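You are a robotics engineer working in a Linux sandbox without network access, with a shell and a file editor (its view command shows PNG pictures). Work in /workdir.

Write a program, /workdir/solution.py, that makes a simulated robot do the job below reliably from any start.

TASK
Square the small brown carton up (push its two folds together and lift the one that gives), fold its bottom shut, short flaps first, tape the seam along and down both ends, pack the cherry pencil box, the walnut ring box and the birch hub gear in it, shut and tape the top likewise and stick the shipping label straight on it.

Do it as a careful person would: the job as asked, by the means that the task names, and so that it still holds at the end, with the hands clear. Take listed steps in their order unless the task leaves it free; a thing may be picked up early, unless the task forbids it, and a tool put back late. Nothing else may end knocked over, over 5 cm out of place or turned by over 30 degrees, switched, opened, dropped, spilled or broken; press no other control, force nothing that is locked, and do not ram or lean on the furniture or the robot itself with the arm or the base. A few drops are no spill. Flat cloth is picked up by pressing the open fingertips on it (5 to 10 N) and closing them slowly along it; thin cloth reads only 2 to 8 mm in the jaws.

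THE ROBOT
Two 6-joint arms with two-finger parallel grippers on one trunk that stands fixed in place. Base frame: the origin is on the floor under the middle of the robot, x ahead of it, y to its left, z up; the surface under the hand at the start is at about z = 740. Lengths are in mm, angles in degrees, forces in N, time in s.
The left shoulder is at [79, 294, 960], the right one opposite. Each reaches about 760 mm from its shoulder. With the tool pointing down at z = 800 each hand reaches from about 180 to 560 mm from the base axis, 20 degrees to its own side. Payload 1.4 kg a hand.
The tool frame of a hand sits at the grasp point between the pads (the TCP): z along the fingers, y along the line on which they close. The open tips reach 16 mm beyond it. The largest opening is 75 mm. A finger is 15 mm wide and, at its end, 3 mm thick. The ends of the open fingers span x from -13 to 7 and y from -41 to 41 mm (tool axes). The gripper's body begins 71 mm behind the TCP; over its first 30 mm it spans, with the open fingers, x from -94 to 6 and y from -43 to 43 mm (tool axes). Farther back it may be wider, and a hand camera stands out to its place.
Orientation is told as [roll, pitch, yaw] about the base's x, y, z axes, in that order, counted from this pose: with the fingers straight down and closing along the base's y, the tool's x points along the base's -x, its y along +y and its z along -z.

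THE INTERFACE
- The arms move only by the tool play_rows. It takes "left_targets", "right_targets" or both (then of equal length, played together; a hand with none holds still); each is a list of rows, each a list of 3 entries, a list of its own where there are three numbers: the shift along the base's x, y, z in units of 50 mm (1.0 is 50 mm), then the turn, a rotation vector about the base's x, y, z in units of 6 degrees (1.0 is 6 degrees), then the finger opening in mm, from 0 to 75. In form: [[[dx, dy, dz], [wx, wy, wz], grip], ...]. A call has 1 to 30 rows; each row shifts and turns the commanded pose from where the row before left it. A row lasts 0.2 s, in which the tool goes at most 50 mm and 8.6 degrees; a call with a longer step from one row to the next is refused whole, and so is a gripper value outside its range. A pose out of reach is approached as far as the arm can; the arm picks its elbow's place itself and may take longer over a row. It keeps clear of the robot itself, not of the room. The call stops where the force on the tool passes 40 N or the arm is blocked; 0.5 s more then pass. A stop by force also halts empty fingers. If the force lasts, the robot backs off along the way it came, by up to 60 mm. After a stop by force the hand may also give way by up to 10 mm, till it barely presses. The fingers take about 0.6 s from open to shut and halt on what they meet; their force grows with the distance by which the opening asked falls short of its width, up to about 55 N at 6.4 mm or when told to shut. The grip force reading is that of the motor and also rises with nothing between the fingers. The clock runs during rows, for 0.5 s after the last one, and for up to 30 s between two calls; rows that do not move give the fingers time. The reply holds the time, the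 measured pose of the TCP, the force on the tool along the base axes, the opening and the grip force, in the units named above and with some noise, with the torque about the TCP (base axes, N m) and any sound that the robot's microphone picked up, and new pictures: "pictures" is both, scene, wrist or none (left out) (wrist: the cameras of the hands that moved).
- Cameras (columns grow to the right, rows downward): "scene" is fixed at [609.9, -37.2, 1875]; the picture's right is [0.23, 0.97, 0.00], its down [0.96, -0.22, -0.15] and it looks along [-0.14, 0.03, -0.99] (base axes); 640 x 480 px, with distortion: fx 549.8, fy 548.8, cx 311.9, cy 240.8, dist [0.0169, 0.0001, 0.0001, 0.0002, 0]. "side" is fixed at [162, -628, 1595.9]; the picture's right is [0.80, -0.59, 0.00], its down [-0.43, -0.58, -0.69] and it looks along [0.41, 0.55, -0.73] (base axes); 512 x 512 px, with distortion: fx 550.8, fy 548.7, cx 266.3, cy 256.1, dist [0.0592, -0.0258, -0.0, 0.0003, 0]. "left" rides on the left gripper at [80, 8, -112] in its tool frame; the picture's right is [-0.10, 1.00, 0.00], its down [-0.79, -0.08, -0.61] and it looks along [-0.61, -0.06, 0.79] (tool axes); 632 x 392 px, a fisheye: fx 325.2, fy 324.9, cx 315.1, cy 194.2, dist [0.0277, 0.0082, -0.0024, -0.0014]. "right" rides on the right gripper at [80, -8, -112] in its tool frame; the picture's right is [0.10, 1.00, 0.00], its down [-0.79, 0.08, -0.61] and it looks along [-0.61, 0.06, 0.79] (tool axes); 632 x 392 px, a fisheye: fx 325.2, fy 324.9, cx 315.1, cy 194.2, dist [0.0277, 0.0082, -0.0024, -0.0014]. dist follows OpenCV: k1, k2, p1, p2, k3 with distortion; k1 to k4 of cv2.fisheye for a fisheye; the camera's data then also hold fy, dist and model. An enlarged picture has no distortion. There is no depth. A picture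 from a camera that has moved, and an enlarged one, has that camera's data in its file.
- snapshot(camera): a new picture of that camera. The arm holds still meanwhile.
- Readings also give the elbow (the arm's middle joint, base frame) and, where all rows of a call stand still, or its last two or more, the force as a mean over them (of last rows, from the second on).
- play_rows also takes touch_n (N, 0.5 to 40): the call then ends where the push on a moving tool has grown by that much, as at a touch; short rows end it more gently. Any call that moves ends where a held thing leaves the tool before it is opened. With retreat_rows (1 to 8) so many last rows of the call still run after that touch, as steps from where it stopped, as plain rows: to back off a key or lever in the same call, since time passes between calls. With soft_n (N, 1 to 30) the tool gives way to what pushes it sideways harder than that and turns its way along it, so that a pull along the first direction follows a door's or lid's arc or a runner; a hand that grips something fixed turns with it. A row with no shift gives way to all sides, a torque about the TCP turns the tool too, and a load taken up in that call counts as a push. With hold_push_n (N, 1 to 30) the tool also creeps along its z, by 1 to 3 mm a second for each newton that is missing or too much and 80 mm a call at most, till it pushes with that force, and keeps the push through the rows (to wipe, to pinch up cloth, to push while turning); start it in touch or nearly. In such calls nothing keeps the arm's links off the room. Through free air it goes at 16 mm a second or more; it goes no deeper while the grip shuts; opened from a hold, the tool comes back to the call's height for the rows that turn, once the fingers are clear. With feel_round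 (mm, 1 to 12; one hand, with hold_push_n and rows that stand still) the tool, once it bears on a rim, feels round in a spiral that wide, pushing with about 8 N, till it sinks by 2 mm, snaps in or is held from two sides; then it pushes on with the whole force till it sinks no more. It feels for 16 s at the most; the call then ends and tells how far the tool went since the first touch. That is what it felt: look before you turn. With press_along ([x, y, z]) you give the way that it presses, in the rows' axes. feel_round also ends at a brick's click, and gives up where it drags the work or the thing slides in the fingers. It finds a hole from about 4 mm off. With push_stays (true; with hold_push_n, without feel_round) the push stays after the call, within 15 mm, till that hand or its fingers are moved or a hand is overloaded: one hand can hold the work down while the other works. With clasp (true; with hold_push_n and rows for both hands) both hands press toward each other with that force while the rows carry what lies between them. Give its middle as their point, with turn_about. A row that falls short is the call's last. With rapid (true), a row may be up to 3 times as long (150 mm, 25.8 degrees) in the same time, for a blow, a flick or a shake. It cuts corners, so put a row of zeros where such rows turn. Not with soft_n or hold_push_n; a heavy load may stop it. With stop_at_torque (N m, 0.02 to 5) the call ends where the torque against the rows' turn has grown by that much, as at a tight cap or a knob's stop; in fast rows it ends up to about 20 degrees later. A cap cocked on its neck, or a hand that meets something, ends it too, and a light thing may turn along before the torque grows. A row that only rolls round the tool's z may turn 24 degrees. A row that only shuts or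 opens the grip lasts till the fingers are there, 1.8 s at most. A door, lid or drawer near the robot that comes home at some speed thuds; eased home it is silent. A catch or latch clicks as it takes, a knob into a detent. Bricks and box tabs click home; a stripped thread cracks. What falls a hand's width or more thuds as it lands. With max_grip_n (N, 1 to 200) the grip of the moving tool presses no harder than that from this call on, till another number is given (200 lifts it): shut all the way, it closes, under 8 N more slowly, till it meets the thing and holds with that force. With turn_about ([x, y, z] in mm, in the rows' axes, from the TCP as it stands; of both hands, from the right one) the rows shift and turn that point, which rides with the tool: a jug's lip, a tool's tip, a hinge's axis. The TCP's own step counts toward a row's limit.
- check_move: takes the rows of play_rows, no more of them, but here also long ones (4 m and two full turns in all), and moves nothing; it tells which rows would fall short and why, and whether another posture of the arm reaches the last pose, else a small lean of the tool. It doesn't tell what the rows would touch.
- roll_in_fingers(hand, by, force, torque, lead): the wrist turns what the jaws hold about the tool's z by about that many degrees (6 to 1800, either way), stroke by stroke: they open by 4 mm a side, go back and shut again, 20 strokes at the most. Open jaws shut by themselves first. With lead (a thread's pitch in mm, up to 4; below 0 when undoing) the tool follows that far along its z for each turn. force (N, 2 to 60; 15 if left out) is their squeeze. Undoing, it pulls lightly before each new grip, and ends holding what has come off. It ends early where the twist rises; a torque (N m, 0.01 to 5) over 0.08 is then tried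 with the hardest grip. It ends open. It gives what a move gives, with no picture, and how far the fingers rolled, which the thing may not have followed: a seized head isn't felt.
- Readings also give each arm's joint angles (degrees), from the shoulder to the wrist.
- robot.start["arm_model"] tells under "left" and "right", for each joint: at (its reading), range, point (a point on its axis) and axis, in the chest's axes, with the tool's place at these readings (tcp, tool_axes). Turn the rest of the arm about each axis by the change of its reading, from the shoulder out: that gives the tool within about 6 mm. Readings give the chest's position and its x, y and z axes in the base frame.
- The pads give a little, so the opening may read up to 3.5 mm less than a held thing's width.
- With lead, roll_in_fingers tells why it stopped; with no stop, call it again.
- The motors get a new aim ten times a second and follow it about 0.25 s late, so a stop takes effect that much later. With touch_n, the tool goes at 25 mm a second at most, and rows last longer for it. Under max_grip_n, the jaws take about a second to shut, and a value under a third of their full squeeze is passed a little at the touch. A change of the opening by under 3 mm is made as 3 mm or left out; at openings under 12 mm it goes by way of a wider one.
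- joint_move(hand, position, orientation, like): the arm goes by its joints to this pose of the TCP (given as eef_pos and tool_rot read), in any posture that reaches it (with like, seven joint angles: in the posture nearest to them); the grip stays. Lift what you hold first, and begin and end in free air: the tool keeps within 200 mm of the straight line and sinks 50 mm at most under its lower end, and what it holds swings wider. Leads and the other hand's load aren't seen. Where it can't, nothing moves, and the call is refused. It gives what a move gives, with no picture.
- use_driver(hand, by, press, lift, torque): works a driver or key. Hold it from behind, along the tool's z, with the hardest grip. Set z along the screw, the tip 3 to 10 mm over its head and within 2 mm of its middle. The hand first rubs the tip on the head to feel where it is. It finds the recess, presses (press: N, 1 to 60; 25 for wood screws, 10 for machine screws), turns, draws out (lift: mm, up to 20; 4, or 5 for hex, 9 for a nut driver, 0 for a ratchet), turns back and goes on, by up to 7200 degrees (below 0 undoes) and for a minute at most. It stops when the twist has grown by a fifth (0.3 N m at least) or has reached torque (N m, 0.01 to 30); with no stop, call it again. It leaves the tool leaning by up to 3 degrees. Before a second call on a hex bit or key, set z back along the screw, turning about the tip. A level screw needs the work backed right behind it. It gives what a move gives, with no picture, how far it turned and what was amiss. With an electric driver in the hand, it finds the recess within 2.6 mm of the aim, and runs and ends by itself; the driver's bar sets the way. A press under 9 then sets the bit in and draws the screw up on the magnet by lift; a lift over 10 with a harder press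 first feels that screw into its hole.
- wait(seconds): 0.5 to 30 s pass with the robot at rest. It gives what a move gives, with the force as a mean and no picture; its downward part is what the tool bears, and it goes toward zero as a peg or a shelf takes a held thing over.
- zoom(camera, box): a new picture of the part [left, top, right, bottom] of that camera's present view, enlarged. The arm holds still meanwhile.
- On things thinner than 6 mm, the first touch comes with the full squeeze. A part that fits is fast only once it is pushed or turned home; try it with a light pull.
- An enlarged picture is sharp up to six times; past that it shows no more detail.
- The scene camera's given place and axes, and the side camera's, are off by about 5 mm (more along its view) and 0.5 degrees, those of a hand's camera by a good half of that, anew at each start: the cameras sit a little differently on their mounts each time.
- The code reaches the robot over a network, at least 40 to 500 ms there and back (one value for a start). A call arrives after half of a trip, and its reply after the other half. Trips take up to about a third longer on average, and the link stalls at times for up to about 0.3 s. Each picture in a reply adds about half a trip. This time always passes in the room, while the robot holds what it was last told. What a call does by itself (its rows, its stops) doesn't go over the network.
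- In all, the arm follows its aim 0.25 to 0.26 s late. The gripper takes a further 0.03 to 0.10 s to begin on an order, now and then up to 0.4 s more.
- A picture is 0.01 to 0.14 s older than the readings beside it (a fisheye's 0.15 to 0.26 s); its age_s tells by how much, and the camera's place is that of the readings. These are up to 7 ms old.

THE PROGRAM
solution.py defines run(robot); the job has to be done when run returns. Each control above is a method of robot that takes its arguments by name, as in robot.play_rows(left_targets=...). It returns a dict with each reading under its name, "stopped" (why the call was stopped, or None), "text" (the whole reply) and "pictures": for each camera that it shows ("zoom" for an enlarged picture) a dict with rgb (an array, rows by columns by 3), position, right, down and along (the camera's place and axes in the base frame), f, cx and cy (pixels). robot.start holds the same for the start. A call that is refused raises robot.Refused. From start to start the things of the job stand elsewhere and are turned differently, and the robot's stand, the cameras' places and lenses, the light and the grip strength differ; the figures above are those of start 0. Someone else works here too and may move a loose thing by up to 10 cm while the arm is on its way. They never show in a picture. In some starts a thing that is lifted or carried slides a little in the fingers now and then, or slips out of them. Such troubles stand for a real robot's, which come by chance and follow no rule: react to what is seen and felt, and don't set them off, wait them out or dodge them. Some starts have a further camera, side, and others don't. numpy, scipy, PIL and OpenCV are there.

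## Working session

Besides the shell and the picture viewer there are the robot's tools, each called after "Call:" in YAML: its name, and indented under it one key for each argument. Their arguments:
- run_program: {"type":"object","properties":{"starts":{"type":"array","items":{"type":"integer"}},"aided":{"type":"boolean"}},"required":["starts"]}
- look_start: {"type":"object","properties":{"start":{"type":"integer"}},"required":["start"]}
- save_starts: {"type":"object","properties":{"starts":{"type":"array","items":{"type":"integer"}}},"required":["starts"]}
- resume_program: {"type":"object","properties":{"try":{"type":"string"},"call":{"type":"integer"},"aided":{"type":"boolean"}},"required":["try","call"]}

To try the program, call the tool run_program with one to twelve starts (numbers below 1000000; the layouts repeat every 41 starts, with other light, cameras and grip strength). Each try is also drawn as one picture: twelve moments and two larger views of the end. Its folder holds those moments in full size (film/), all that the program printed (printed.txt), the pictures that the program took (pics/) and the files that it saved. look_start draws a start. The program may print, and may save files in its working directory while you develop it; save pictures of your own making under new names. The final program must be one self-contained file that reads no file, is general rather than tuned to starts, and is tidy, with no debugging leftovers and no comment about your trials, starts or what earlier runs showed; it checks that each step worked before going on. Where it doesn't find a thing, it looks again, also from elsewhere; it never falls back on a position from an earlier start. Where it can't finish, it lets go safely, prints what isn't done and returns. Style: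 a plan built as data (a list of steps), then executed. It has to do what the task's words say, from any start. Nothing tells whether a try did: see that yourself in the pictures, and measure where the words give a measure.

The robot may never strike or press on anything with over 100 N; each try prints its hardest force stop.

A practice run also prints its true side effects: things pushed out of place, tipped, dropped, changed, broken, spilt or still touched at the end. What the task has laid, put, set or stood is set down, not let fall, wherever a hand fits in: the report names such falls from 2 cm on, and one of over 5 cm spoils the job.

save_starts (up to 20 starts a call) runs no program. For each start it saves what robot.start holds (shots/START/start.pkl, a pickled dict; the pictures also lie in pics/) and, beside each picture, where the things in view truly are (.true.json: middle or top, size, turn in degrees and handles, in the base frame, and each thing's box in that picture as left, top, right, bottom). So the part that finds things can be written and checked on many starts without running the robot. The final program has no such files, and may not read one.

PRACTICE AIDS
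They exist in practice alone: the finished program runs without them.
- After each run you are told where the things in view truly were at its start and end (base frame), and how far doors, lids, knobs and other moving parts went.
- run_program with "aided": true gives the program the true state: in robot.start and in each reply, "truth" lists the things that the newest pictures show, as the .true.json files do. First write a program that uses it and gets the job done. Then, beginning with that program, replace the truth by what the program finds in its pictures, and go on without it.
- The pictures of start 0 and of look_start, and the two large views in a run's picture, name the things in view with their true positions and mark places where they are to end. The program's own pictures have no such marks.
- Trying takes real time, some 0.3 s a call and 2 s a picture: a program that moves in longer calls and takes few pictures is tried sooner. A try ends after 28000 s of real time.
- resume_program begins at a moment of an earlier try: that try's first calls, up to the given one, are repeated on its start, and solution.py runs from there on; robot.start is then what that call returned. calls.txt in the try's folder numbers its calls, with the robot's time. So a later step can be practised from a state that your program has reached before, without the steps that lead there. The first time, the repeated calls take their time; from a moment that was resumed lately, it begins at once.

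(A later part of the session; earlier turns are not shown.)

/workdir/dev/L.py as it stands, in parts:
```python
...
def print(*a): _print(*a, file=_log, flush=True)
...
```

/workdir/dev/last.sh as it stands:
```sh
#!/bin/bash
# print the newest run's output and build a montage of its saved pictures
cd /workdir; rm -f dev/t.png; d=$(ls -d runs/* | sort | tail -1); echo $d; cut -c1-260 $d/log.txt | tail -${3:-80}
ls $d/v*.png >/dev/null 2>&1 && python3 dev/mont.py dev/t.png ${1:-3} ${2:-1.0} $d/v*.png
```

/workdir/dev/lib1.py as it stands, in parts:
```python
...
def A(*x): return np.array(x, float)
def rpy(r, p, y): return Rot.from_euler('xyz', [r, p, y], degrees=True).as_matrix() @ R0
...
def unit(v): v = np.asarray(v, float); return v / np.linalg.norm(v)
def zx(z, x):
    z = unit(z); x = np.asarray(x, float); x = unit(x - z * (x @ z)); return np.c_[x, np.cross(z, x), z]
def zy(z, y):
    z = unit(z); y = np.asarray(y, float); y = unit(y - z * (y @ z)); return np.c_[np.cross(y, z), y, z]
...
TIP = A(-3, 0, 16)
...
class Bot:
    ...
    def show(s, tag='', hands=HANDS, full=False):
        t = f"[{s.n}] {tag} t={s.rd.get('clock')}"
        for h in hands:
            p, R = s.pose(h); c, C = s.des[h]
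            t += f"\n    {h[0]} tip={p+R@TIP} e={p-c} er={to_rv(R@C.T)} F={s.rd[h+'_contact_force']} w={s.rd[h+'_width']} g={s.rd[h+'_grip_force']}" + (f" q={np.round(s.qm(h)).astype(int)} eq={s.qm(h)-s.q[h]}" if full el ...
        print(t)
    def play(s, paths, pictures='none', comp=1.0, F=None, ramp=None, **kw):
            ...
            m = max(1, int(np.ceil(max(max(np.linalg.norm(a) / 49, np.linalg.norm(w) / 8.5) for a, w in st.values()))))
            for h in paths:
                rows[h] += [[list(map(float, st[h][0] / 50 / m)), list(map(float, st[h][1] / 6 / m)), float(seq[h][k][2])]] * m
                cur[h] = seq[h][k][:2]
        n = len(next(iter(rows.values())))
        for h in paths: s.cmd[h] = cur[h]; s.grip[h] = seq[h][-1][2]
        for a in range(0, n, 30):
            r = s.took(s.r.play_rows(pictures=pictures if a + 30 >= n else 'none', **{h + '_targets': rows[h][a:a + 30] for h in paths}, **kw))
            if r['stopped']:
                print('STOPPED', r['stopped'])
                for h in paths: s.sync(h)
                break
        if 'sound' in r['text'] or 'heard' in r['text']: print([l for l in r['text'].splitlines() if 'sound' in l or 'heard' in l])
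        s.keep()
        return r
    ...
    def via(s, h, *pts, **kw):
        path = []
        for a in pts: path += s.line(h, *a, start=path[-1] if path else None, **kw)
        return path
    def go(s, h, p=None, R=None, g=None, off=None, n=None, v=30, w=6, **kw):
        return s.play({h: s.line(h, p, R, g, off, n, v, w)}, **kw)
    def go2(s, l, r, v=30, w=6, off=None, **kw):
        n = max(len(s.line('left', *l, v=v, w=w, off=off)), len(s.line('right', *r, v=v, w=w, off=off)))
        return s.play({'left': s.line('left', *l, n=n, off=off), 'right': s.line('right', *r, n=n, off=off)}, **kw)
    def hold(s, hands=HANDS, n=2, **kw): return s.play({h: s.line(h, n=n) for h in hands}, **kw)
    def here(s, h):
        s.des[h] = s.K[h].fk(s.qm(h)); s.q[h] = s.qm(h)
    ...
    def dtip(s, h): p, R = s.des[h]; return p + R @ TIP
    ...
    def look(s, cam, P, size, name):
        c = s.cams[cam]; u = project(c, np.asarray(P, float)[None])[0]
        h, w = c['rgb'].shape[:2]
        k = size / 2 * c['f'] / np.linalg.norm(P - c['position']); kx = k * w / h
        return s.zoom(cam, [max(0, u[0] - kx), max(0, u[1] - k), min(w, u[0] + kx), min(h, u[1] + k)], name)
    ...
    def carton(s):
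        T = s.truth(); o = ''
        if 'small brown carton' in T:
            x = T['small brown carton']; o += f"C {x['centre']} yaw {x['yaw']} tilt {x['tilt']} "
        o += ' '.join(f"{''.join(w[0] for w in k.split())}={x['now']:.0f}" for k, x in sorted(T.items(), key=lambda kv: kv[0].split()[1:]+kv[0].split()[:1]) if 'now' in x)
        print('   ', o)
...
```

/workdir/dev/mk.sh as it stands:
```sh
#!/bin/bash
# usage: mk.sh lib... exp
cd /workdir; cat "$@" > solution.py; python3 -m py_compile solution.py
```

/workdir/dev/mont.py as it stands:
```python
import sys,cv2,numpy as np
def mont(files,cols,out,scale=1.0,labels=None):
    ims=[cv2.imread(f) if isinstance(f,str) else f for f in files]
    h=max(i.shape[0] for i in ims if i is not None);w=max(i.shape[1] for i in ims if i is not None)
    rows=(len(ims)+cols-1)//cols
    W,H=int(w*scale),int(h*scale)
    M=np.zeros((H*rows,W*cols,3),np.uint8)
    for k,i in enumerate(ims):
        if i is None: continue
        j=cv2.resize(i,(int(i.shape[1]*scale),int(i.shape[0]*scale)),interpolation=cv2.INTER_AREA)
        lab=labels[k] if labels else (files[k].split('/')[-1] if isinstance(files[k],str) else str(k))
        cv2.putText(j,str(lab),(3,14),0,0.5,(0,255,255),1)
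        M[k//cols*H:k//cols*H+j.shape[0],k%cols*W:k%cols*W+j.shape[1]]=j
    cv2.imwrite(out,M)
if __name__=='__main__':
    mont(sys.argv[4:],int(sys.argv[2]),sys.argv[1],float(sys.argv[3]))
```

```bash
cd /workdir && cat > dev/e.py <<'EOF'
def run(robot):
    b = Bot(robot, ('016_start22', 20)); C = A(446,68,740); U = A(0,-1,0); V = A(1,0,0); Z = A(0,0,1); O=0*Z
    def P(u,v,z): return C + u*U + v*V + z*Z
    def see(n): b.look('scene', P(30,0,60), 500, n); b.carton()
    def arc(t,d=14): t=np.radians(t); return P(110+(150-d)*np.cos(t)+5*np.sin(t),0,3+(150-d)*np.sin(t)-5*np.cos(t))
    s,c=np.sin(np.radians(42)),np.cos(np.radians(42)); RL=zx((s,0,-c),(0,1,0))
    b.go('left', P(-125,0,20), off=TIP, n=3, F={'left':O})
    b.play({'left': b.via('left', (P(-135,0,120),), (P(-60,-180,120),RL), (P(20,-170,30),), (P(20,-113,20),), (P(20,-113,0),), off=TIP)})
    b.hold(['left'], F={'left':-8*Z}); b.show('pin'); see('pin')
    R=rpy(25,0,0)
    b.play({'right': b.via('right', (arc(28)+60*U,R), (arc(28)+30*U+10*Z,), off=TIP)})
    def Rt(t): return rpy(np.interp(t,[28,90,140],[5,25,35]),0,0)
    def sweep(t0,t1): b.play({'right':[(arc(t)+(A(0,-18,18)*np.interp(t,[28,90],[1,0]))*0-Rt(t)@TIP,Rt(t),0) for t in np.linspace(t0,t1,int(abs(t1-t0)/6)+2)]})
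    def fold(t): t=np.radians(t); return P(110+150*np.cos(t)+6,0,150*np.sin(t)-10)
    b.play({'right': b.via('right', (fold(28)+10*U,Rt(28)), off=TIP)})
    b.play({'right':[(fold(t)-Rt(t)@TIP,Rt(t),0) for t in np.linspace(28,90,12)]}); b.show('90'); see('90')
    for t in (115,130):
        sweep(90,t); b.show(f'{t}'); see(f'{t}')
        sweep(t,90); b.go('right', fold(60)+25*U-20*Z, off=TIP); see('back')
        b.go('right', arc(90), off=TIP)
EOF
dev/mk.sh dev/lib1.py dev/e.py
```

```text
(no output)
```

Call:
resume_program:
  try: "016_start22"
  call: 20
  aided: true

```text
start 22: the program ran to its end; ended at 63 s after 20 calls; force stops 0; side effects: none; picture: runs/017_start22/film.png
truly, at the start (base frame, mm): small brown carton middle [445.0, 52.0, 742.0], turned -90.0 degrees; cherry pencil box middle [417.0, 385.0, 757.0], turned -13.0 degrees; small brown carton inside top [400.0, 52.0, 818.0], turned -90.0 degrees; walnut ring box middle [461.0, 268.0, 760.0], turned 17.0 degrees; birch hub gear middle [591.0, 228.0, 754.0], turned -50.0 degrees; shipping label middle [590.0, -333.0, 815.0], turned -90.0 degrees; small brown carton back bottom flap middle [356.0, -98.0, 751.0], turned to 0.0 degrees (shut 90.0, open 0.0); small brown carton right bottom flap middle [360.0, -133.0, 744.0], turned to -0.0 degrees (shut 90.0, open 0.0); small brown carton front bottom flap middle [356.0, 52.0, 742.0], turned to 0.0 degrees (shut 90.0, open 0.0); small brown carton back wall middle [445.0, -98.0, 751.0], turned to 178.0 degrees (shut 90.0, open 0.0); small brown carton left bottom flap middle [360.0, 87.0, 748.0], turned to 0.0 degrees (shut 90.0, open 0.0); small brown carton right wall middle [445.0, -133.0, 744.0], turned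 to 2.0 degrees (shut 90.0, open 0.0); small brown carton left wall middle [445.0, 87.0, 748.0], turned to 2.0 degrees (shut 90.0, open 0.0); small brown carton back top flap middle [534.0, -98.0, 751.0], turned to 0.0 degrees (shut 90.0, open 0.0); small brown carton right top flap middle [530.0, -133.0, 744.0], turned to -0.0 degrees (shut 90.0, open 0.0); small brown carton front top flap middle [534.0, 52.0, 742.0], turned to 0.0 degrees (shut 90.0, open 0.0)
truly, at the end (base frame, mm): small brown carton middle [446.0, 74.0, 742.0], turned -91.0 degrees; cherry pencil box middle [417.0, 385.0, 757.0], turned -13.0 degrees; small brown carton inside top [401.0, 75.0, 818.0], turned -91.0 degrees; walnut ring box middle [461.0, 268.0, 760.0], turned 17.0 degrees; birch hub gear middle [591.0, 228.0, 754.0], turned -50.0 degrees; shipping label middle [590.0, -333.0, 815.0], turned -90.0 degrees; small brown carton back wall middle [443.0, -57.0, 820.0], turned to 150.4 degrees (shut 90.0, open 0.0); small brown carton front bottom flap middle [357.0, 75.0, 742.0], turned to 0.2 degrees (shut 90.0, open 0.0); small brown carton left bottom flap middle [362.0, 121.0, 782.0], turned to 0.0 degrees (shut 90.0, open 0.0); small brown carton back top flap middle [532.0, -58.0, 820.0], turned to 0.0 degrees (shut 90.0, open 0.0); small brown carton back bottom flap middle [355.0, -55.0, 820.0], turned to 0.0 degrees (shut 90.0, open 0.0); small brown carton right wall middle [442.0, -103.0, 779.0], turned to 29.6 degrees (shut 90.0, open 0.0); small brown carton right top flap middle [527.0, -104.0, 779.0], turned to -0.0 degrees (shut 90.0, open 0.0); small brown carton right bottom flap middle [358.0, -101.0, 779.0], turned to -0.0 degrees (shut 90.0, open 0.0); small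 brown carton left wall middle [447.0, 119.0, 782.0], turned to 29.6 degrees (shut 90.0, open 0.0); small brown carton front top flap middle [535.0, 72.0, 742.0], turned to 0.1 degrees (shut 90.0, open 0.0)
truly, parts that move: small brown carton back bottom flap turns from 90 (shut) to 0 (open) degrees: 0 at the start, 0 to 0 on the way, 0 at the end; small brown carton right bottom flap turns from 90 (shut) to 0 (open) degrees: -0 at the start, -0 to -0 on the way, -0 at the end; small brown carton front bottom flap turns from 90 (shut) to 0 (open) degrees: 0 at the start, 0 to 0.2 on the way, 0.2 at the end; small brown carton back wall turns from 90 (shut) to 0 (open) degrees: 178 at the start, 114.5 to 178 on the way, 150.4 at the end; small brown carton left bottom flap turns from 90 (shut) to 0 (open) degrees: 0 at the start, 0 to 0 on the way, 0 at the end; small brown carton right wall turns from 90 (shut) to 0 (open) degrees: 2 at the start, 2 to 65.5 on the way, 29.6 at the end; small brown carton left wall turns from 90 (shut) to 0 (open) degrees: 2 at the start, 2 to 65.5 on the way, 29.6 at the end; small brown carton back top flap turns from 90 (shut) to 0 (open) degrees: 0 at the start, 0 to 0 on the way, 0 at the end
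```

```bash
cd /workdir && dev/last.sh 3 0.7
```

```text
runs/017_start22
[23] pin t=38.5
    l tip=[275.1  54.  778.1] e=[-57.9   6.   38.1] er=[-0.1  0.1 -0. ] F=[0.0, 3.4, 2.3] w=0.0 g=40.6
    r tip=[ 447.  -192.8  852. ] e=[ 0.1 -1.8 -1.9] er=[ 0.2  0.5 -0.2] F=[4.7, 1.2, -0.4] w=0.0 g=40.7
    C [446.0, 68.0, 742.0] yaw -91.0 tilt 0 bbf=0 fbf=0 lbf=0 rbf=-0 btf=0 rtf=-0 bw=151 lw=29 rw=29
[27] 90 t=45.5
    l tip=[275.1  53.  778. ] e=[-57.9   5.1  38. ] er=[-0.3  0.  -0. ] F=[-0.3, 2.6, 2.6] w=0.0 g=41.1
    r tip=[444.9 -48.9 880.8] e=[-1.1 -0.8  0.8] er=[-0.3 -0.1  0.5] F=[-6.9, -2.8, -1.2] w=0.0 g=40.6
    C [446.0, 74.0, 742.0] yaw -91.0 tilt 0 bbf=0 fbf=0 lbf=0 rbf=-0 btf=0 ftf=0 rtf=-0 bw=150 lw=30 rw=30
[29] 115 t=47.8
    l tip=[275.   52.7 778.1] e=[-58.    4.8  38.1] er=[-0.3  0.  -0. ] F=[-0.6, 2.8, 1.5] w=0.0 g=40.0
    r tip=[443.   10.1 868.7] e=[-2.9 -0.7  0.4] er=[-0.4  0.1  0.6] F=[-5.9, -2.8, -0.4] w=0.0 g=40.2
    C [446.0, 74.0, 742.0] yaw -91.0 tilt 0 bbf=0 fbf=0 lbf=0 rbf=-0 btf=0 ltf=0 rtf=-0 bw=150 lw=30 rw=30
    C [446.0, 74.0, 742.0] yaw -91.0 tilt 0 bbf=0 fbf=0 lbf=0 rbf=-0 btf=0 ltf=0 rtf=-0 bw=150 lw=30 rw=30
[35] 130 t=56.2
    l tip=[274.8  51.3 778.3] e=[-58.2   3.4  38.3] er=[-0.4 -0.1 -0.1] F=[0.7, 2.8, 2.2] w=0.0 g=41.2
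    r tip=[444.3  40.4 852.2] e=[-1.6 -1.2  1.9] er=[-0.3  0.1  0.4] F=[-3.8, -3.3, 1.4] w=0.0 g=40.0
    C [446.0, 74.0, 742.0] yaw -91.0 tilt 0 bbf=0 fbf=0 lbf=0 rbf=-0 btf=0 ftf=0 ltf=0 bw=150 lw=30 rw=30
    C [446.0, 74.0, 742.0] yaw -91.0 tilt 0 bbf=0 fbf=0 lbf=0 rbf=-0 btf=0 ltf=0 rtf=-0 bw=150 lw=30 rw=30
```

View /workdir/dev/t.png

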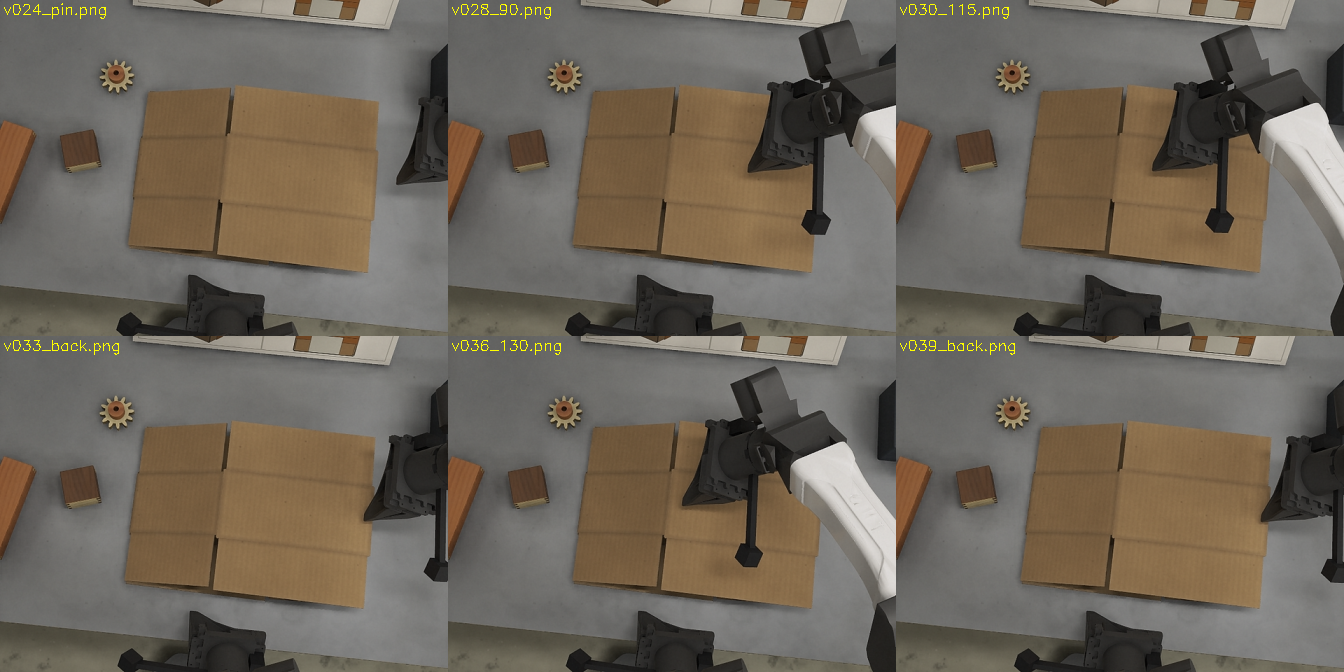

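```bash
cd /workdir && cut -c1-250 runs/017_start22/calls.txt | sed -n 18,28p; python3 - <<'EOF'
import pickle
st=pickle.load(open('/workdir/runs/017_start22/states.pkl','rb'))
print(sorted(st))
for k in (22,23):
    if k in st: print(pickle.loads(st[k])['rd']['text'][:1500]); print('---')
EOF
```

```text
18 26.6 s zoom
19 29.2 s play_rows
20 29.5 s zoom
21 31.3 s play_rows
22 37.5 s play_rows
23 38.5 s play_rows
24 38.8 s zoom
25 40.7 s play_rows
26 42.3 s play_rows
27 45.5 s play_rows
28 45.7 s zoom
[0, 1, 2, 3, 4, 5, 6, 7, 8, 9, 10, 11, 12, 13, 14, 15, 16, 17, 18, 19, 20, 21, 22, 23, 24, 25, 26, 27, 28, 29, 30, 31, 32, 33, 34, 35, 36, 37, 38, 39, 40]
clock: 37.5
left_eef_pos: [264.2, 57.3, 789.8]
left_tool_rot: [41.8, 0.0, -90.0]
left_contact_force: [0.7, 3.4, 1.6]
left_moment: [0.08, 0.11, -0.05]
left_width: 0.0
left_grip_force: 40.9
left_joint angles: [72.0, 27.3, 0.0, 132.6, 4.6, 129.3, -23.7]
left_elbow: [104.0, 165.9, 1195.0]
left hand out of reach, approached as far as the arm can: row 27 (row 27: the arm would meet the robot's body; short by 14.0 mm and 0.0 degrees)
right_eef_pos: [444.2, -198.3, 867.0]
right_tool_rot: [20.2, 0.5, -0.2]
right_contact_force: [5.4, 0.6, 0.7]
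right_moment: [-0.05, -0.04, -0.03]
right_width: 0.0
right_grip_force: 40.1
right_joint angles: [5.9, 39.1, 0.0, 80.4, 58.8, 69.9, 6.5]
right_elbow: [246.1, -280.9, 1165.1]
left joints allow a turn about the tool's z of: [0.0, -10.0]
chest position: [-0.0, -0.1, 960.0]
chest axes: [[1.0, 0.0, 0.0], [0.0, 1.0, 0.0], [0.0, 0.0, 1.0]]
---
clock: 38.5
left_eef_pos: [264.4, 57.0, 790.0]
left_tool_rot: [41.9, -0.1, -90.0]
left_contact_force: [0.0, 3.4, 2.3]
left_moment: [0.07, 0.06, -0.06]
left_width: 0.0
left_grip_force: 40.6
left_joint angles: [72.0, 27.3, 0.0, 132.6, 4.5, 129.4, -23.6]
left_elbow: [104.0, 165.9, 1195.0]
left hand out of reach, approached as far as the arm can: row 1 (row 1: the arm would meet the robot's body; short by 16.0 mm and 3.0 degrees)
right_eef_pos: [444.1, -198.3, 867.0]
right_tool_rot: [20.2, 0.5, -0.2]
right_contact_force: [4.7, 1.2, -0.4]
right_moment: [-0.04, -0.07, -0.06]
right_width: 0.0
right_grip_force: 40.7
right_joint angles: [5.9, 39.1, 0.0, 80.4, 58.8, 69.9, 6.5]
right_elbow: [245.1, -280.9, 1164.9]
left joints allow a turn about the tool's z of: [0.0, -10.0]
chest position: [-0.0, -0.1, 960.0]
chest axes: [[1.0, 0.0, 0.0], [0.0, 1.0, 0.0], [0.0, 0.0, 1.0]]
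---
```

```bash
cd /workdir
python3 - <<'EOF'
s=open('/workdir/dev/lib1.py').read()
s=s.replace("""            if r['stopped']:
                print('STOPPED', r['stopped'])
""","""            short = [l for l in r['text'].splitlines() if 'out of reach' in l]
            if r['stopped'] or short:
                print('STOPPED', r['stopped'], short)
""")
open('/workdir/dev/lib1.py','w').write(s)
EOF
cat > dev/e.py <<'EOF'
def run(robot):
    b = Bot(robot, ('016_start22', 20)); C = A(446,68,740); U = A(0,-1,0); V = A(1,0,0); Z = A(0,0,1); O=0*Z
    def P(u,v,z): return C + u*U + v*V + z*Z
    def see(n): b.look('scene', P(30,0,60), 500, n); b.carton()
    def arc(t,d=22): t=np.radians(t); return P(110+(150-d)*np.cos(t)+5*np.sin(t),0,3+(150-d)*np.sin(t)-5*np.cos(t))
    def fold(t): t=np.radians(t); return P(110+150*np.cos(t)+4,0,150*np.sin(t)-20)
    def Rt(t): return rpy(np.interp(t,[28,70,90,140],[0,5,20,35]),0,0)
    b.go2((P(-106,0,-3),), (fold(28)+100*U+20*Z,Rt(28)), off=TIP, F={'left':O})
    b.go('left', P(-36,0,-3), off=TIP, v=12)
    C=C+72*U
    b.go('left', P(-110,0,-4), rpy(-52,0,0), off=TIP, F={'left':-8*Z}); b.show('lean'); see('lean')
    b.play({'right': b.via('right', (fold(28)+10*U,Rt(28)), off=TIP)})
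    b.play({'right':[(fold(t)-Rt(t)@TIP,Rt(t),0,-2*U*(t<60)) for t in np.linspace(28,80,10)]}); b.show('80'); see('80')
    def sweep(t0,t1): b.play({'right':[(arc(t)-Rt(t)@TIP,Rt(t),0) for t in np.linspace(t0,t1,int(abs(t1-t0)/6)+2)]})
    t0=85
    for t in (100,113):
        sweep(t0,t); b.show(f'{t}'); see(f'{t}')
        sweep(t,85); b.go('right', fold(50)+15*U-20*Z, Rt(50), off=TIP); see('back')
        b.go('right', arc(85), Rt(85), off=TIP)
    b.go('right', arc(113), Rt(113), off=TIP)
    b.look('side', P(30,0,60), 500, 's'); b.carton()
EOF
dev/mk.sh dev/lib1.py dev/e.py
```

```text
(no output)
```

Call:
resume_program:
  try: "016_start22"
  call: 20
  aided: true

```text
start 22: the program ran to its end; ended at 57 s after 21 calls; force stops 0; side effects: order carton right is still touched; order carton left is still touched; picture: runs/018_start22/film.png
truly, at the start (base frame, mm): small brown carton middle [445.0, 52.0, 742.0], turned -90.0 degrees; cherry pencil box middle [417.0, 385.0, 757.0], turned -13.0 degrees; small brown carton inside top [400.0, 52.0, 818.0], turned -90.0 degrees; walnut ring box middle [461.0, 268.0, 760.0], turned 17.0 degrees; birch hub gear middle [591.0, 228.0, 754.0], turned -50.0 degrees; shipping label middle [590.0, -333.0, 815.0], turned -90.0 degrees; small brown carton back bottom flap middle [356.0, -98.0, 751.0], turned to 0.0 degrees (shut 90.0, open 0.0); small brown carton right bottom flap middle [360.0, -133.0, 744.0], turned to -0.0 degrees (shut 90.0, open 0.0); small brown carton front bottom flap middle [356.0, 52.0, 742.0], turned to 0.0 degrees (shut 90.0, open 0.0); small brown carton back wall middle [445.0, -98.0, 751.0], turned to 178.0 degrees (shut 90.0, open 0.0); small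 brown carton left bottom flap middle [360.0, 87.0, 748.0], turned to 0.0 degrees (shut 90.0, open 0.0); small brown carton right wall middle [445.0, -133.0, 744.0], turned to 2.0 degrees (shut 90.0, open 0.0); small brown carton left wall middle [445.0, 87.0, 748.0], turned to 2.0 degrees (shut 90.0, open 0.0); small brown carton back top flap middle [534.0, -98.0, 751.0], turned to 0.0 degrees (shut 90.0, open 0.0); small brown carton right top flap middle [530.0, -133.0, 744.0], turned to -0.0 degrees (shut 90.0, open 0.0); small brown carton front top flap middle [534.0, 52.0, 742.0], turned to 0.0 degrees (shut 90.0, open 0.0)
truly, at the end (base frame, mm): small brown carton middle [447.0, 0.0, 746.0], turned -93.0 degrees; cherry pencil box middle [417.0, 385.0, 757.0], turned -13.0 degrees; small brown carton inside top [403.0, 4.0, 823.0], turned -93.0 degrees; walnut ring box middle [461.0, 268.0, 760.0], turned 17.0 degrees; birch hub gear middle [591.0, 228.0, 754.0], turned -50.0 degrees; shipping label middle [590.0, -333.0, 815.0], turned -90.0 degrees; small brown carton right wall middle [442.0, -90.0, 822.0], turned to 105.6 degrees (shut 90.0, open 0.0); small brown carton left wall middle [455.0, 133.0, 818.0], turned to 105.6 degrees (shut 90.0, open 0.0); small brown carton right top flap middle [527.0, -95.0, 822.0], turned to -0.0 degrees (shut 90.0, open 0.0); small brown carton right bottom flap middle [357.0, -85.0, 822.0], turned to -0.0 degrees (shut 90.0, open 0.0); small brown carton left bottom flap middle [371.0, 138.0, 818.0], turned to 0.0 degrees (shut 90.0, open 0.0); small brown carton left top flap middle [540.0, 128.0, 818.0], turned to 0.0 degrees (shut 90.0, open 0.0); small brown carton back wall middle [450.0, 43.0, 894.0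], turned to 74.4 degrees (shut 90.0, open 0.0); small brown carton front bottom flap middle [359.0, 5.0, 746.0], turned to 0.2 degrees (shut 90.0, open 0.0); small brown carton front top flap middle [536.0, -5.0, 746.0], turned to 0.2 degrees (shut 90.0, open 0.0); small brown carton back top flap middle [539.0, 37.0, 894.0], turned to 0.0 degrees (shut 90.0, open 0.0)
truly, parts that move: small brown carton back bottom flap turns from 90 (shut) to 0 (open) degrees: 0 at the start, 0 to 0 on the way, 0 at the end; small brown carton right bottom flap turns from 90 (shut) to 0 (open) degrees: -0 at the start, -0 to -0 on the way, -0 at the end; small brown carton front bottom flap turns from 90 (shut) to 0 (open) degrees: 0 at the start, 0 to 0.2 on the way, 0.2 at the end; small brown carton back wall turns from 90 (shut) to 0 (open) degrees: 178 at the start, 73.5 to 178 on the way, 74.4 at the end; small brown carton left bottom flap turns from 90 (shut) to 0 (open) degrees: 0 at the start, 0 to 0 on the way, 0 at the end; small brown carton right wall turns from 90 (shut) to 0 (open) degrees: 2 at the start, 2 to 106.5 on the way, 105.6 at the end; small brown carton left wall turns from 90 (shut) to 0 (open) degrees: 2 at the start, 2 to 106.5 on the way, 105.6 at the end; small brown carton back top flap turns from 90 (shut) to 0 (open) degrees: 0 at the start, 0 to 0 on the way, 0 at the end
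```

```bash
cd /workdir && dev/last.sh 4 0.7
```

```text
runs/018_start22
[23] lean t=35.2
    l tip=[446.6 109.  732.5] e=[ 0.6  2.7 -3.2] er=[1.6 0.2 0.3] F=[0.6, 1.4, 9.4] w=0.0 g=40.7
    r tip=[ 447.2 -279.9  811.4] e=[ 1.2 -1.5  1. ] er=[-0.1  0.  -0.4] F=[0.1, 0.7, 1.7] w=0.0 g=40.2
    C [449.0, -1.0, 742.0] yaw -92.0 tilt 0 fbf=0 lbf=0 rbf=-0 btf=0 ftf=0 ltf=0 rtf=-0 bw=156 lw=24 rw=24
[26] 80 t=39.4
    l tip=[446.5 108.9 732.6] e=[ 0.4  2.8 -3.3] er=[ 0.9 -0.3  0. ] F=[1.4, -0.5, 8.9] w=0.0 g=40.3
    r tip=[ 446.9 -157.3  867.5] e=[  0.9 -12.5  -0. ] er=[-2.7 -0.2  0.2] F=[7.2, -1.2, 3.3] w=0.0 g=39.7
    C [449.0, 1.0, 743.0] yaw -92.0 tilt 0 bbf=0 fbf=0 lbf=0 rbf=-0 btf=0 ftf=0 ltf=0 rtf=-0 bw=106 lw=74 rw=74
[28] 100 t=41.3
    l tip=[446.4 108.9 732.6] e=[ 0.3  2.8 -3.3] er=[ 0.8 -0.3  0. ] F=[0.3, -0.5, 8.6] w=0.0 g=40.6
    r tip=[ 446.2 -106.1  869.2] e=[ 0.1 -9.  -0.6] er=[-1.8 -0.3 -0. ] F=[0.3, -2.2, 1.7] w=0.0 g=40.1
    C [448.0, 1.0, 746.0] yaw -93.0 tilt 1 bbf=0 fbf=0 lbf=0 rbf=-0 btf=0 ftf=0 ltf=0 rtf=-0 bw=88 lw=92 rw=92
    C [450.0, 1.0, 742.0] yaw -92.0 tilt 0 bbf=0 fbf=0 lbf=0 rbf=-0 btf=0 ltf=0 rtf=-0 bw=140 lw=40 rw=40
[34] 113 t=49.0
    l tip=[446.2 108.7 732.6] e=[ 0.1  2.6 -3.4] er=[ 0.5 -0.3  0. ] F=[0.3, 0.6, 8.6] w=0.0 g=40.2
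    r tip=[447. -76. 864.] e=[ 0.9 -7.1  1.4] er=[-1.4 -0.3 -0.1] F=[-0.2, -2.8, 1.5] w=0.0 g=40.4
    C [449.0, 0.0, 743.0] yaw -93.0 tilt 1 bbf=0 fbf=0 lbf=0 rbf=-0 btf=0 ftf=0 ltf=0 rtf=-0 bw=74 lw=106 rw=106
    C [450.0, 1.0, 742.0] yaw -92.0 tilt 0 fbf=0 lbf=0 rbf=-0 btf=0 ftf=0 ltf=0 rtf=-0 bw=133 lw=47 rw=47
    C [447.0, 0.0, 746.0] yaw -93.0 tilt 1 bbf=0 fbf=0 lbf=0 rbf=-0 btf=0 ftf=0 ltf=0 rtf=-0 bw=74 lw=106 rw=106
```

View /workdir/dev/t.png

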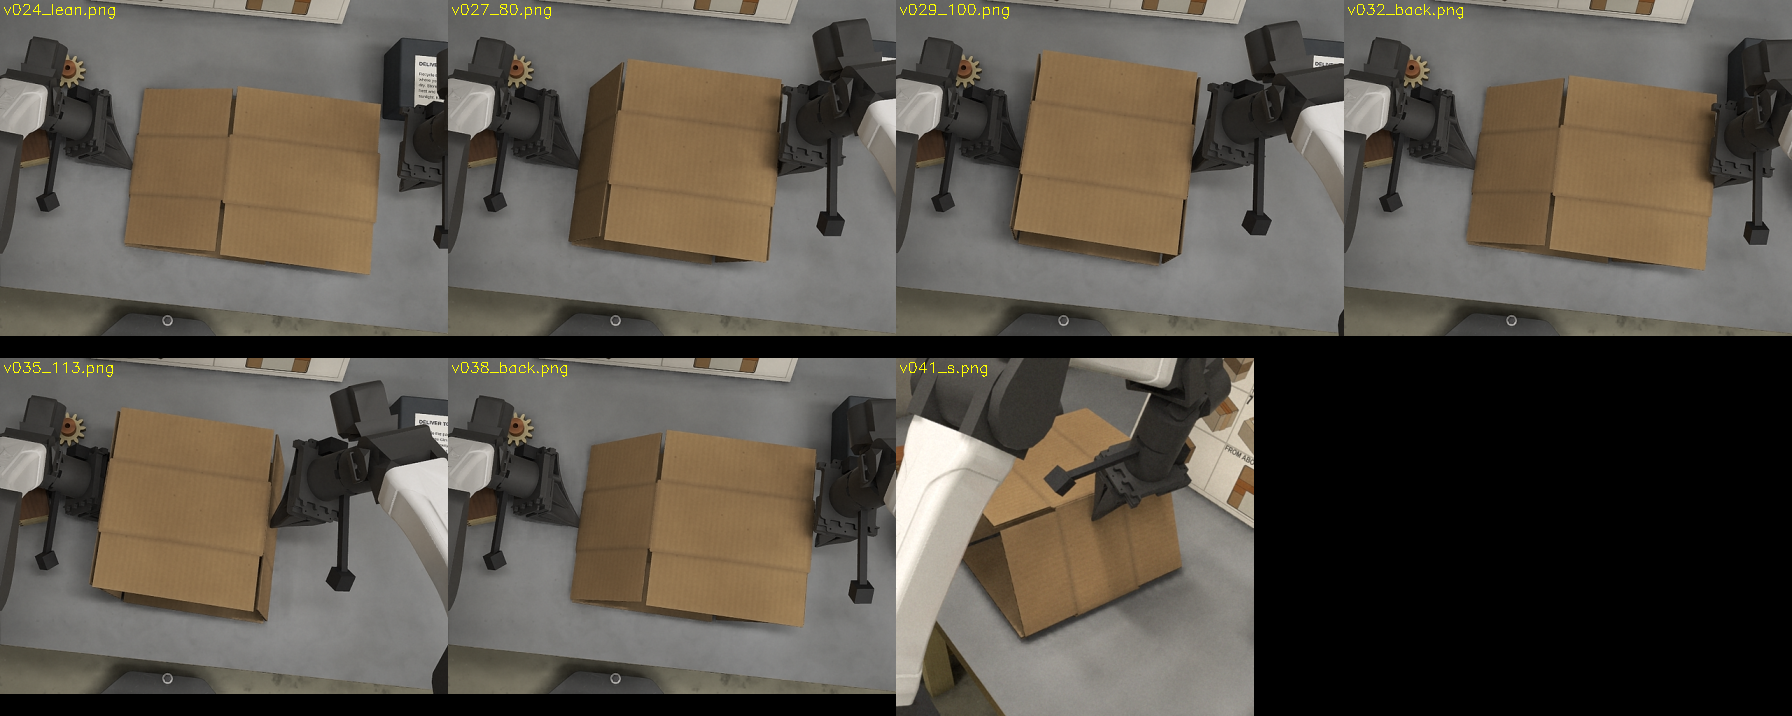

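```bash
cd /workdir && cat > dev/e.py <<'EOF'
def run(robot):
    b = Bot(robot, ('018_start22', 34)); C = A(449,0,740); U = A(0,-1,0); V = A(1,0,0); Z = A(0,0,1); O=0*Z
    def P(u,v,z): return C + u*U + v*V + z*Z
    def see(n): b.look('scene', P(0,0,60), 500, n); b.carton()
    def fork(t,d=0):
        l=(180-t)/2; R=rpy(l,0,0); r=np.radians(t)
        corner=P(110+150*np.cos(r),0,3+150*np.sin(r))
        return corner+R[:,2]*(d-4+25/np.tan(r/2))-R@TIP, R, 50
    p,R,g=fork(106,0)
    b.go('right', p,R,g, n=6); p,R,g=fork(106,14); b.go('right', p,R,g,n=3); b.show('fork'); see('fork')
    b.go('left', P(-130,0,10), off=TIP, n=3, F={'left':O})
    b.play({'left': b.via('left', (P(-170,0,60),), (P(-260,0,200),rpy(-20,0,0)), off=TIP)}); see('leftaway')
    b.play({'right':[fork(t,12) for t in np.linspace(106,130,7)]}); b.show('130'); see('130')
    b.play({'right':[fork(t,10) for t in np.linspace(130,150,7)]}); b.show('150'); see('150')
    b.play({'right':[fork(t,0) for t in np.linspace(150,100,12)]}); see('100')
    b.go('right', b.des['right'][0]+50*U+40*Z, n=10); see('free')
EOF
dev/mk.sh dev/lib1.py dev/e.py
```

```text
(no output)
```

Call:
resume_program:
  try: "018_start22"
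  call: 34
  aided: true

```text
start 22: the program ran to its end; ended at 70 s after 14 calls; force stops 0; side effects: none; picture: runs/019_start22/film.png
truly, at the start (base frame, mm): small brown carton middle [445.0, 52.0, 742.0], turned -90.0 degrees; cherry pencil box middle [417.0, 385.0, 757.0], turned -13.0 degrees; small brown carton inside top [400.0, 52.0, 818.0], turned -90.0 degrees; walnut ring box middle [461.0, 268.0, 760.0], turned 17.0 degrees; birch hub gear middle [591.0, 228.0, 754.0], turned -50.0 degrees; shipping label middle [590.0, -333.0, 815.0], turned -90.0 degrees; small brown carton back bottom flap middle [356.0, -98.0, 751.0], turned to 0.0 degrees (shut 90.0, open 0.0); small brown carton right bottom flap middle [360.0, -133.0, 744.0], turned to -0.0 degrees (shut 90.0, open 0.0); small brown carton front bottom flap middle [356.0, 52.0, 742.0], turned to 0.0 degrees (shut 90.0, open 0.0); small brown carton back wall middle [445.0, -98.0, 751.0], turned to 178.0 degrees (shut 90.0, open 0.0); small brown carton left bottom flap middle [360.0, 87.0, 748.0], turned to 0.0 degrees (shut 90.0, open 0.0); small brown carton right wall middle [445.0, -133.0, 744.0], turned to 2.0 degrees (shut 90.0, open 0.0); small brown carton left wall middle [445.0, 87.0, 748.0], turned to 2.0 degrees (shut 90.0, open 0.0); small brown carton back top flap middle [534.0, -98.0, 751.0], turned to 0.0 degrees (shut 90.0, open 0.0); small brown carton right top flap middle [530.0, -133.0, 744.0], turned to -0.0 degrees (shut 90.0, open 0.0); small brown carton front top flap middle [534.0, 52.0, 742.0], turned to 0.0 degrees (shut 90.0, open 0.0)
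truly, at the end (base frame, mm): small brown carton middle [447.0, 225.0, 776.0], turned -92.0 degrees; cherry pencil box middle [417.0, 385.0, 757.0], turned -13.0 degrees; small brown carton inside top [401.0, 202.0, 849.0], turned -92.0 degrees; walnut ring box middle [458.0, 276.0, 760.0], turned 15.0 degrees; birch hub gear middle [591.0, 228.0, 754.0], turned -50.0 degrees; shipping label middle [590.0, -333.0, 815.0], turned -90.0 degrees; small brown carton left wall middle [448.0, 258.0, 836.0], turned to 35.8 degrees (shut 90.0, open 0.0); small brown carton left top flap middle [533.0, 255.0, 836.0], turned to 0.0 degrees (shut 90.0, open 0.0); small brown carton left bottom flap middle [363.0, 261.0, 836.0], turned to 0.0 degrees (shut 90.0, open 0.0); small brown carton front top flap middle [536.0, 221.0, 776.0], turned to 1.2 degrees (shut 90.0, open 0.0); small brown carton front bottom flap middle [358.0, 228.0, 776.0], turned to 0.1 degrees (shut 90.0, open 0.0); small brown carton back wall middle [442.0, 81.0, 825.0], turned to 144.2 degrees (shut 90.0, open 0.0); small brown carton right wall middle [441.0, 47.0, 765.0], turned to 35.8 degrees (shut 90.0, open 0.0); small brown carton back top flap middle [531.0, 78.0, 825.0], turned to 0.1 degrees (shut 90.0, open 0.0); small brown carton back bottom flap middle [353.0, 84.0, 825.0], turned to 0.1 degrees (shut 90.0, open 0.0); small brown carton right top flap middle [525.0, 45.0, 764.0], turned to -0.0 degrees (shut 90.0, open 0.0)
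truly, parts that move: small brown carton back bottom flap turns from 90 (shut) to 0 (open) degrees: 0 at the start, 0 to 0.1 on the way, 0.1 at the end; small brown carton right bottom flap turns from 90 (shut) to 0 (open) degrees: -0 at the start, -0 to -0 on the way, -0 at the end; small brown carton front bottom flap turns from 90 (shut) to 0 (open) degrees: 0 at the start, 0 to 0.2 on the way, 0.1 at the end; small brown carton back wall turns from 90 (shut) to 0 (open) degrees: 178 at the start, 66 to 178 on the way, 144.2 at the end; small brown carton left bottom flap turns from 90 (shut) to 0 (open) degrees: 0 at the start, 0 to 0 on the way, 0 at the end; small brown carton right wall turns from 90 (shut) to 0 (open) degrees: 2 at the start, 2 to 114 on the way, 35.8 at the end; small brown carton left wall turns from 90 (shut) to 0 (open) degrees: 2 at the start, 2 to 114 on the way, 35.8 at the end; small brown carton back top flap turns from 90 (shut) to 0 (open) degrees: 0 at the start, 0 to 0.1 on the way, 0.1 at the end
```

```bash
cd /workdir && dev/last.sh 3 0.7
```

```text
runs/019_start22
[36] fork t=52.6
    l tip=[446.3 108.6 732.6] e=[ 0.2  2.5 -3.4] er=[ 0.4 -0.3  0. ] F=[0.3, 0.1, 8.2] w=0.0 g=41.0
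    r tip=[451.2 -65.3 862.9] e=[  2.1 -13.6  -1. ] er=[-1.6  0.1 -0.8] F=[-0.5, -4.0, 3.2] w=50.2 g=0.0
    C [452.0, 1.0, 757.0] yaw -91.0 tilt 6 bbf=0 fbf=0 lbf=0 rbf=-0 btf=0 ftf=0 ltf=0 rtf=-0 bw=66 lw=114 rw=114
['heard: thud']
    C [454.0, 151.0, 763.0] yaw -93.0 tilt 11 bbf=0 fbf=0 lbf=0 rbf=-0 btf=0 ltf=0 rtf=-0 bw=125 lw=55 rw=55
[41] 130 t=59.8
    l tip=[451.3 258.7 943.3] e=[ 2.2 -1.4  3.3] er=[ 0.2 -0.3 -0.1] F=[-0.8, 0.7, -2.3] w=0.0 g=40.7
    r tip=[449.8  -4.3 843.1] e=[0.7 0.8 2.9] er=[ 0.4 -0.7  0.5] F=[-5.9, -3.7, 0.5] w=50.5 g=0.3
    C [451.0, 191.0, 769.0] yaw -92.0 tilt 14 bbf=0 fbf=0 lbf=0 rbf=-0 btf=0 ltf=0 rtf=-0 bw=133 lw=47 rw=47
[43] 150 t=62.4
    l tip=[451.5 258.6 943.6] e=[ 2.4 -1.5  3.6] er=[ 0.2 -0.4 -0.1] F=[-0.1, -0.5, -1.8] w=0.0 g=40.7
    r tip=[449.8  21.9 808.5] e=[ 0.7 -1.4  2.7] er=[ 0.6 -0.5  0.2] F=[-7.5, -4.9, -0.7] w=50.5 g=0.0
    C [447.0, 225.0, 776.0] yaw -92.0 tilt 18 bbf=0 lbf=0 rbf=-0 btf=0 ftf=1 ltf=0 rtf=-0 bw=144 lw=36 rw=36
    C [447.0, 225.0, 776.0] yaw -92.0 tilt 18 bbf=0 lbf=0 rbf=-0 btf=0 ftf=1 ltf=0 rtf=-0 bw=144 lw=36 rw=36
    C [447.0, 225.0, 776.0] yaw -92.0 tilt 18 bbf=0 fbf=0 lbf=0 btf=0 ftf=1 ltf=0 rtf=-0 bw=144 lw=36 rw=36
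```

View /workdir/dev/t.png

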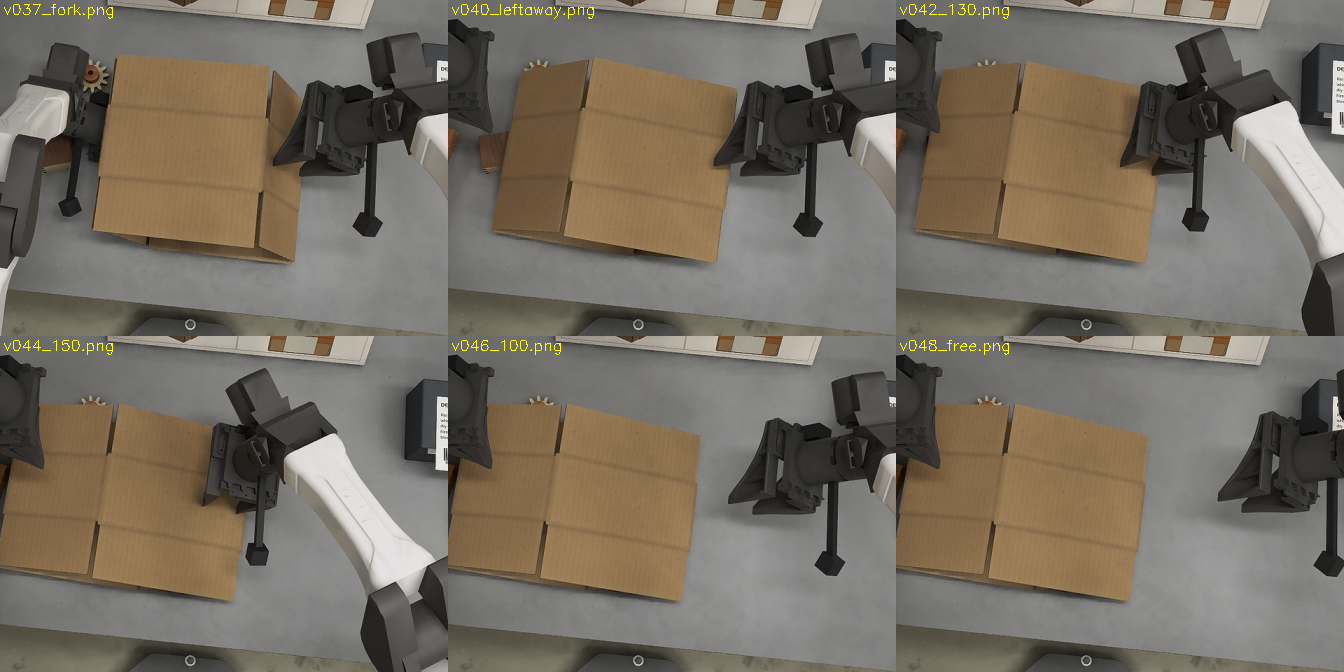

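```bash
cd /workdir
cat > dev/e.py <<'EOF'
def run(robot):
    b = Bot(robot, ('018_start22', 28)); C = A(449,0,740); U = A(0,-1,0); V = A(1,0,0); Z = A(0,0,1); O=0*Z
    def P(u,v,z): return C + u*U + v*V + z*Z
    def see(n): b.look('scene', P(0,-30,60), 500, n); b.carton()
    R=rpy(40,0,0); b.here('right'); low=b.dtip('right'); y=R[:,1]*np.sign(R[2,1])
    b.go('right', low+8*Z, R, off=TIP, n=4)
    b.go('right', low+8*Z+y*25, R, 50, off=TIP, n=8); b.show('fork'); see('fork')
    b.go('right', low+y*25-16*Z+2*U, off=TIP, n=4); b.show('press'); see('press')
    b.go('left', P(-130,0,10), off=TIP, n=3, F={'left':O})
    b.play({'left': b.via('left', (P(-150,0,60),), (P(-150,-100,90),rpy(-52,0,0)), off=TIP)}); b.show('la'); see('leftaway')
    def flap(f,r=58):
        t=np.radians(f); n=A(-np.cos(t),-np.sin(t))
        p=P(-110+r*np.sin(t)+5*n[0],-46.5-r*np.cos(t)+5*n[1],85)
        az=np.radians(np.interp(f,[0,90,130],[-80,-40,-30])); z=unit(A(np.cos(az),np.sin(az),-0.25))
        R=zy(z,(0,0,1)); R=R if R[1,0]>0 else zy(z,(0,0,-1))
        return p-R@TIP,R,0
    p,R,g=flap(0); b.go('left',p-25*U,R); 
    def sweep(a,c): b.play({'left':[flap(f) for f in np.linspace(a,c,int(abs(a-c)/8)+2)]})
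    for f in (45,95,125):
        sweep(0,f); b.show(f'flap {f}',['left']); see(f'f{f}')
        sweep(f,0); see(f'back')
EOF
dev/mk.sh dev/lib1.py dev/e.py
```

```text
(no output)
```

Call:
resume_program:
  try: "018_start22"
  call: 28
  aided: true

```text
start 22: the program ran to its end; ended at 70 s after 21 calls; force stops 0; side effects: order carton left bottom is still touched; picture: runs/020_start22/film.png
truly, at the start (base frame, mm): small brown carton middle [445.0, 52.0, 742.0], turned -90.0 degrees; cherry pencil box middle [417.0, 385.0, 757.0], turned -13.0 degrees; small brown carton inside top [400.0, 52.0, 818.0], turned -90.0 degrees; walnut ring box middle [461.0, 268.0, 760.0], turned 17.0 degrees; birch hub gear middle [591.0, 228.0, 754.0], turned -50.0 degrees; shipping label middle [590.0, -333.0, 815.0], turned -90.0 degrees; small brown carton back bottom flap middle [356.0, -98.0, 751.0], turned to 0.0 degrees (shut 90.0, open 0.0); small brown carton right bottom flap middle [360.0, -133.0, 744.0], turned to -0.0 degrees (shut 90.0, open 0.0); small brown carton front bottom flap middle [356.0, 52.0, 742.0], turned to 0.0 degrees (shut 90.0, open 0.0); small brown carton back wall middle [445.0, -98.0, 751.0], turned to 178.0 degrees (shut 90.0, open 0.0); small brown carton left bottom flap middle [360.0, 87.0, 748.0], turned to 0.0 degrees (shut 90.0, open 0.0); small brown carton right wall middle [445.0, -133.0, 744.0], turned to 2.0 degrees (shut 90.0, open 0.0); small brown carton left wall middle [445.0, 87.0, 748.0], turned to 2.0 degrees (shut 90.0, open 0.0); small brown carton back top flap middle [534.0, -98.0, 751.0], turned to 0.0 degrees (shut 90.0, open 0.0); small brown carton right top flap middle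 [530.0, -133.0, 744.0], turned to -0.0 degrees (shut 90.0, open 0.0); small brown carton front top flap middle [534.0, 52.0, 742.0], turned to 0.0 degrees (shut 90.0, open 0.0)
truly, at the end (base frame, mm): small brown carton middle [417.0, 163.0, 742.0], turned -70.0 degrees; cherry pencil box middle [417.0, 386.0, 757.0], turned -13.0 degrees; small brown carton inside top [375.0, 148.0, 818.0], turned -70.0 degrees; walnut ring box middle [445.0, 318.0, 760.0], turned 20.0 degrees; birch hub gear middle [591.0, 228.0, 754.0], turned -50.0 degrees; shipping label middle [590.0, -333.0, 815.0], turned -90.0 degrees; small brown carton front bottom flap middle [333.0, 133.0, 742.0], turned to 0.0 degrees (shut 90.0, open 0.0); small brown carton left bottom flap middle [325.0, 168.0, 751.0], turned to 0.4 degrees (shut 90.0, open 0.0); small brown carton left wall middle [405.0, 197.0, 751.0], turned to 3.9 degrees (shut 90.0, open 0.0); small brown carton right bottom flap middle [400.0, -39.0, 747.0], turned to 0.1 degrees (shut 90.0, open 0.0); small brown carton back bottom flap middle [384.0, -7.0, 756.0], turned to 0.1 degrees (shut 90.0, open 0.0); small brown carton right wall middle [480.0, -11.0, 747.0], turned to 3.9 degrees (shut 90.0, open 0.0); small brown carton left top flap middle [484.0, 226.0, 751.0], turned to 0.1 degrees (shut 90.0, open 0.0); small brown carton front top flap middle [500.0, 194.0, 742.0], turned to 0.1 degrees (shut 90.0, open 0.0); small brown carton back wall middle [468.0, 23.0, 756.0], turned to 176.1 degrees (shut 90.0, open 0.0); small brown carton right top flap middle [560.0, 19.0, 747.0], turned to -0.0 degrees (shut 90.0, open 0.0)
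truly, parts that move: small brown carton back bottom flap turns from 90 (shut) to 0 (open) degrees: 0 at the start, 0 to 0.1 on the way, 0.1 at the end; small brown carton right bottom flap turns from 90 (shut) to 0 (open) degrees: -0 at the start, -0 to 0.3 on the way, 0.1 at the end; small brown carton front bottom flap turns from 90 (shut) to 0 (open) degrees: 0 at the start, 0 to 0.2 on the way, 0 at the end; small brown carton back wall turns from 90 (shut) to 0 (open) degrees: 178 at the start, 89 to 178 on the way, 176.1 at the end; small brown carton left bottom flap turns from 90 (shut) to 0 (open) degrees: 0 at the start, 0 to 0.4 on the way, 0.4 at the end; small brown carton right wall turns from 90 (shut) to 0 (open) degrees: 2 at the start, 2 to 91 on the way, 3.9 at the end; small brown carton left wall turns from 90 (shut) to 0 (open) degrees: 2 at the start, 2 to 91 on the way, 3.9 at the end; small brown carton back top flap turns from 90 (shut) to 0 (open) degrees: 0 at the start, 0 to 0 on the way, 0 at the end
```

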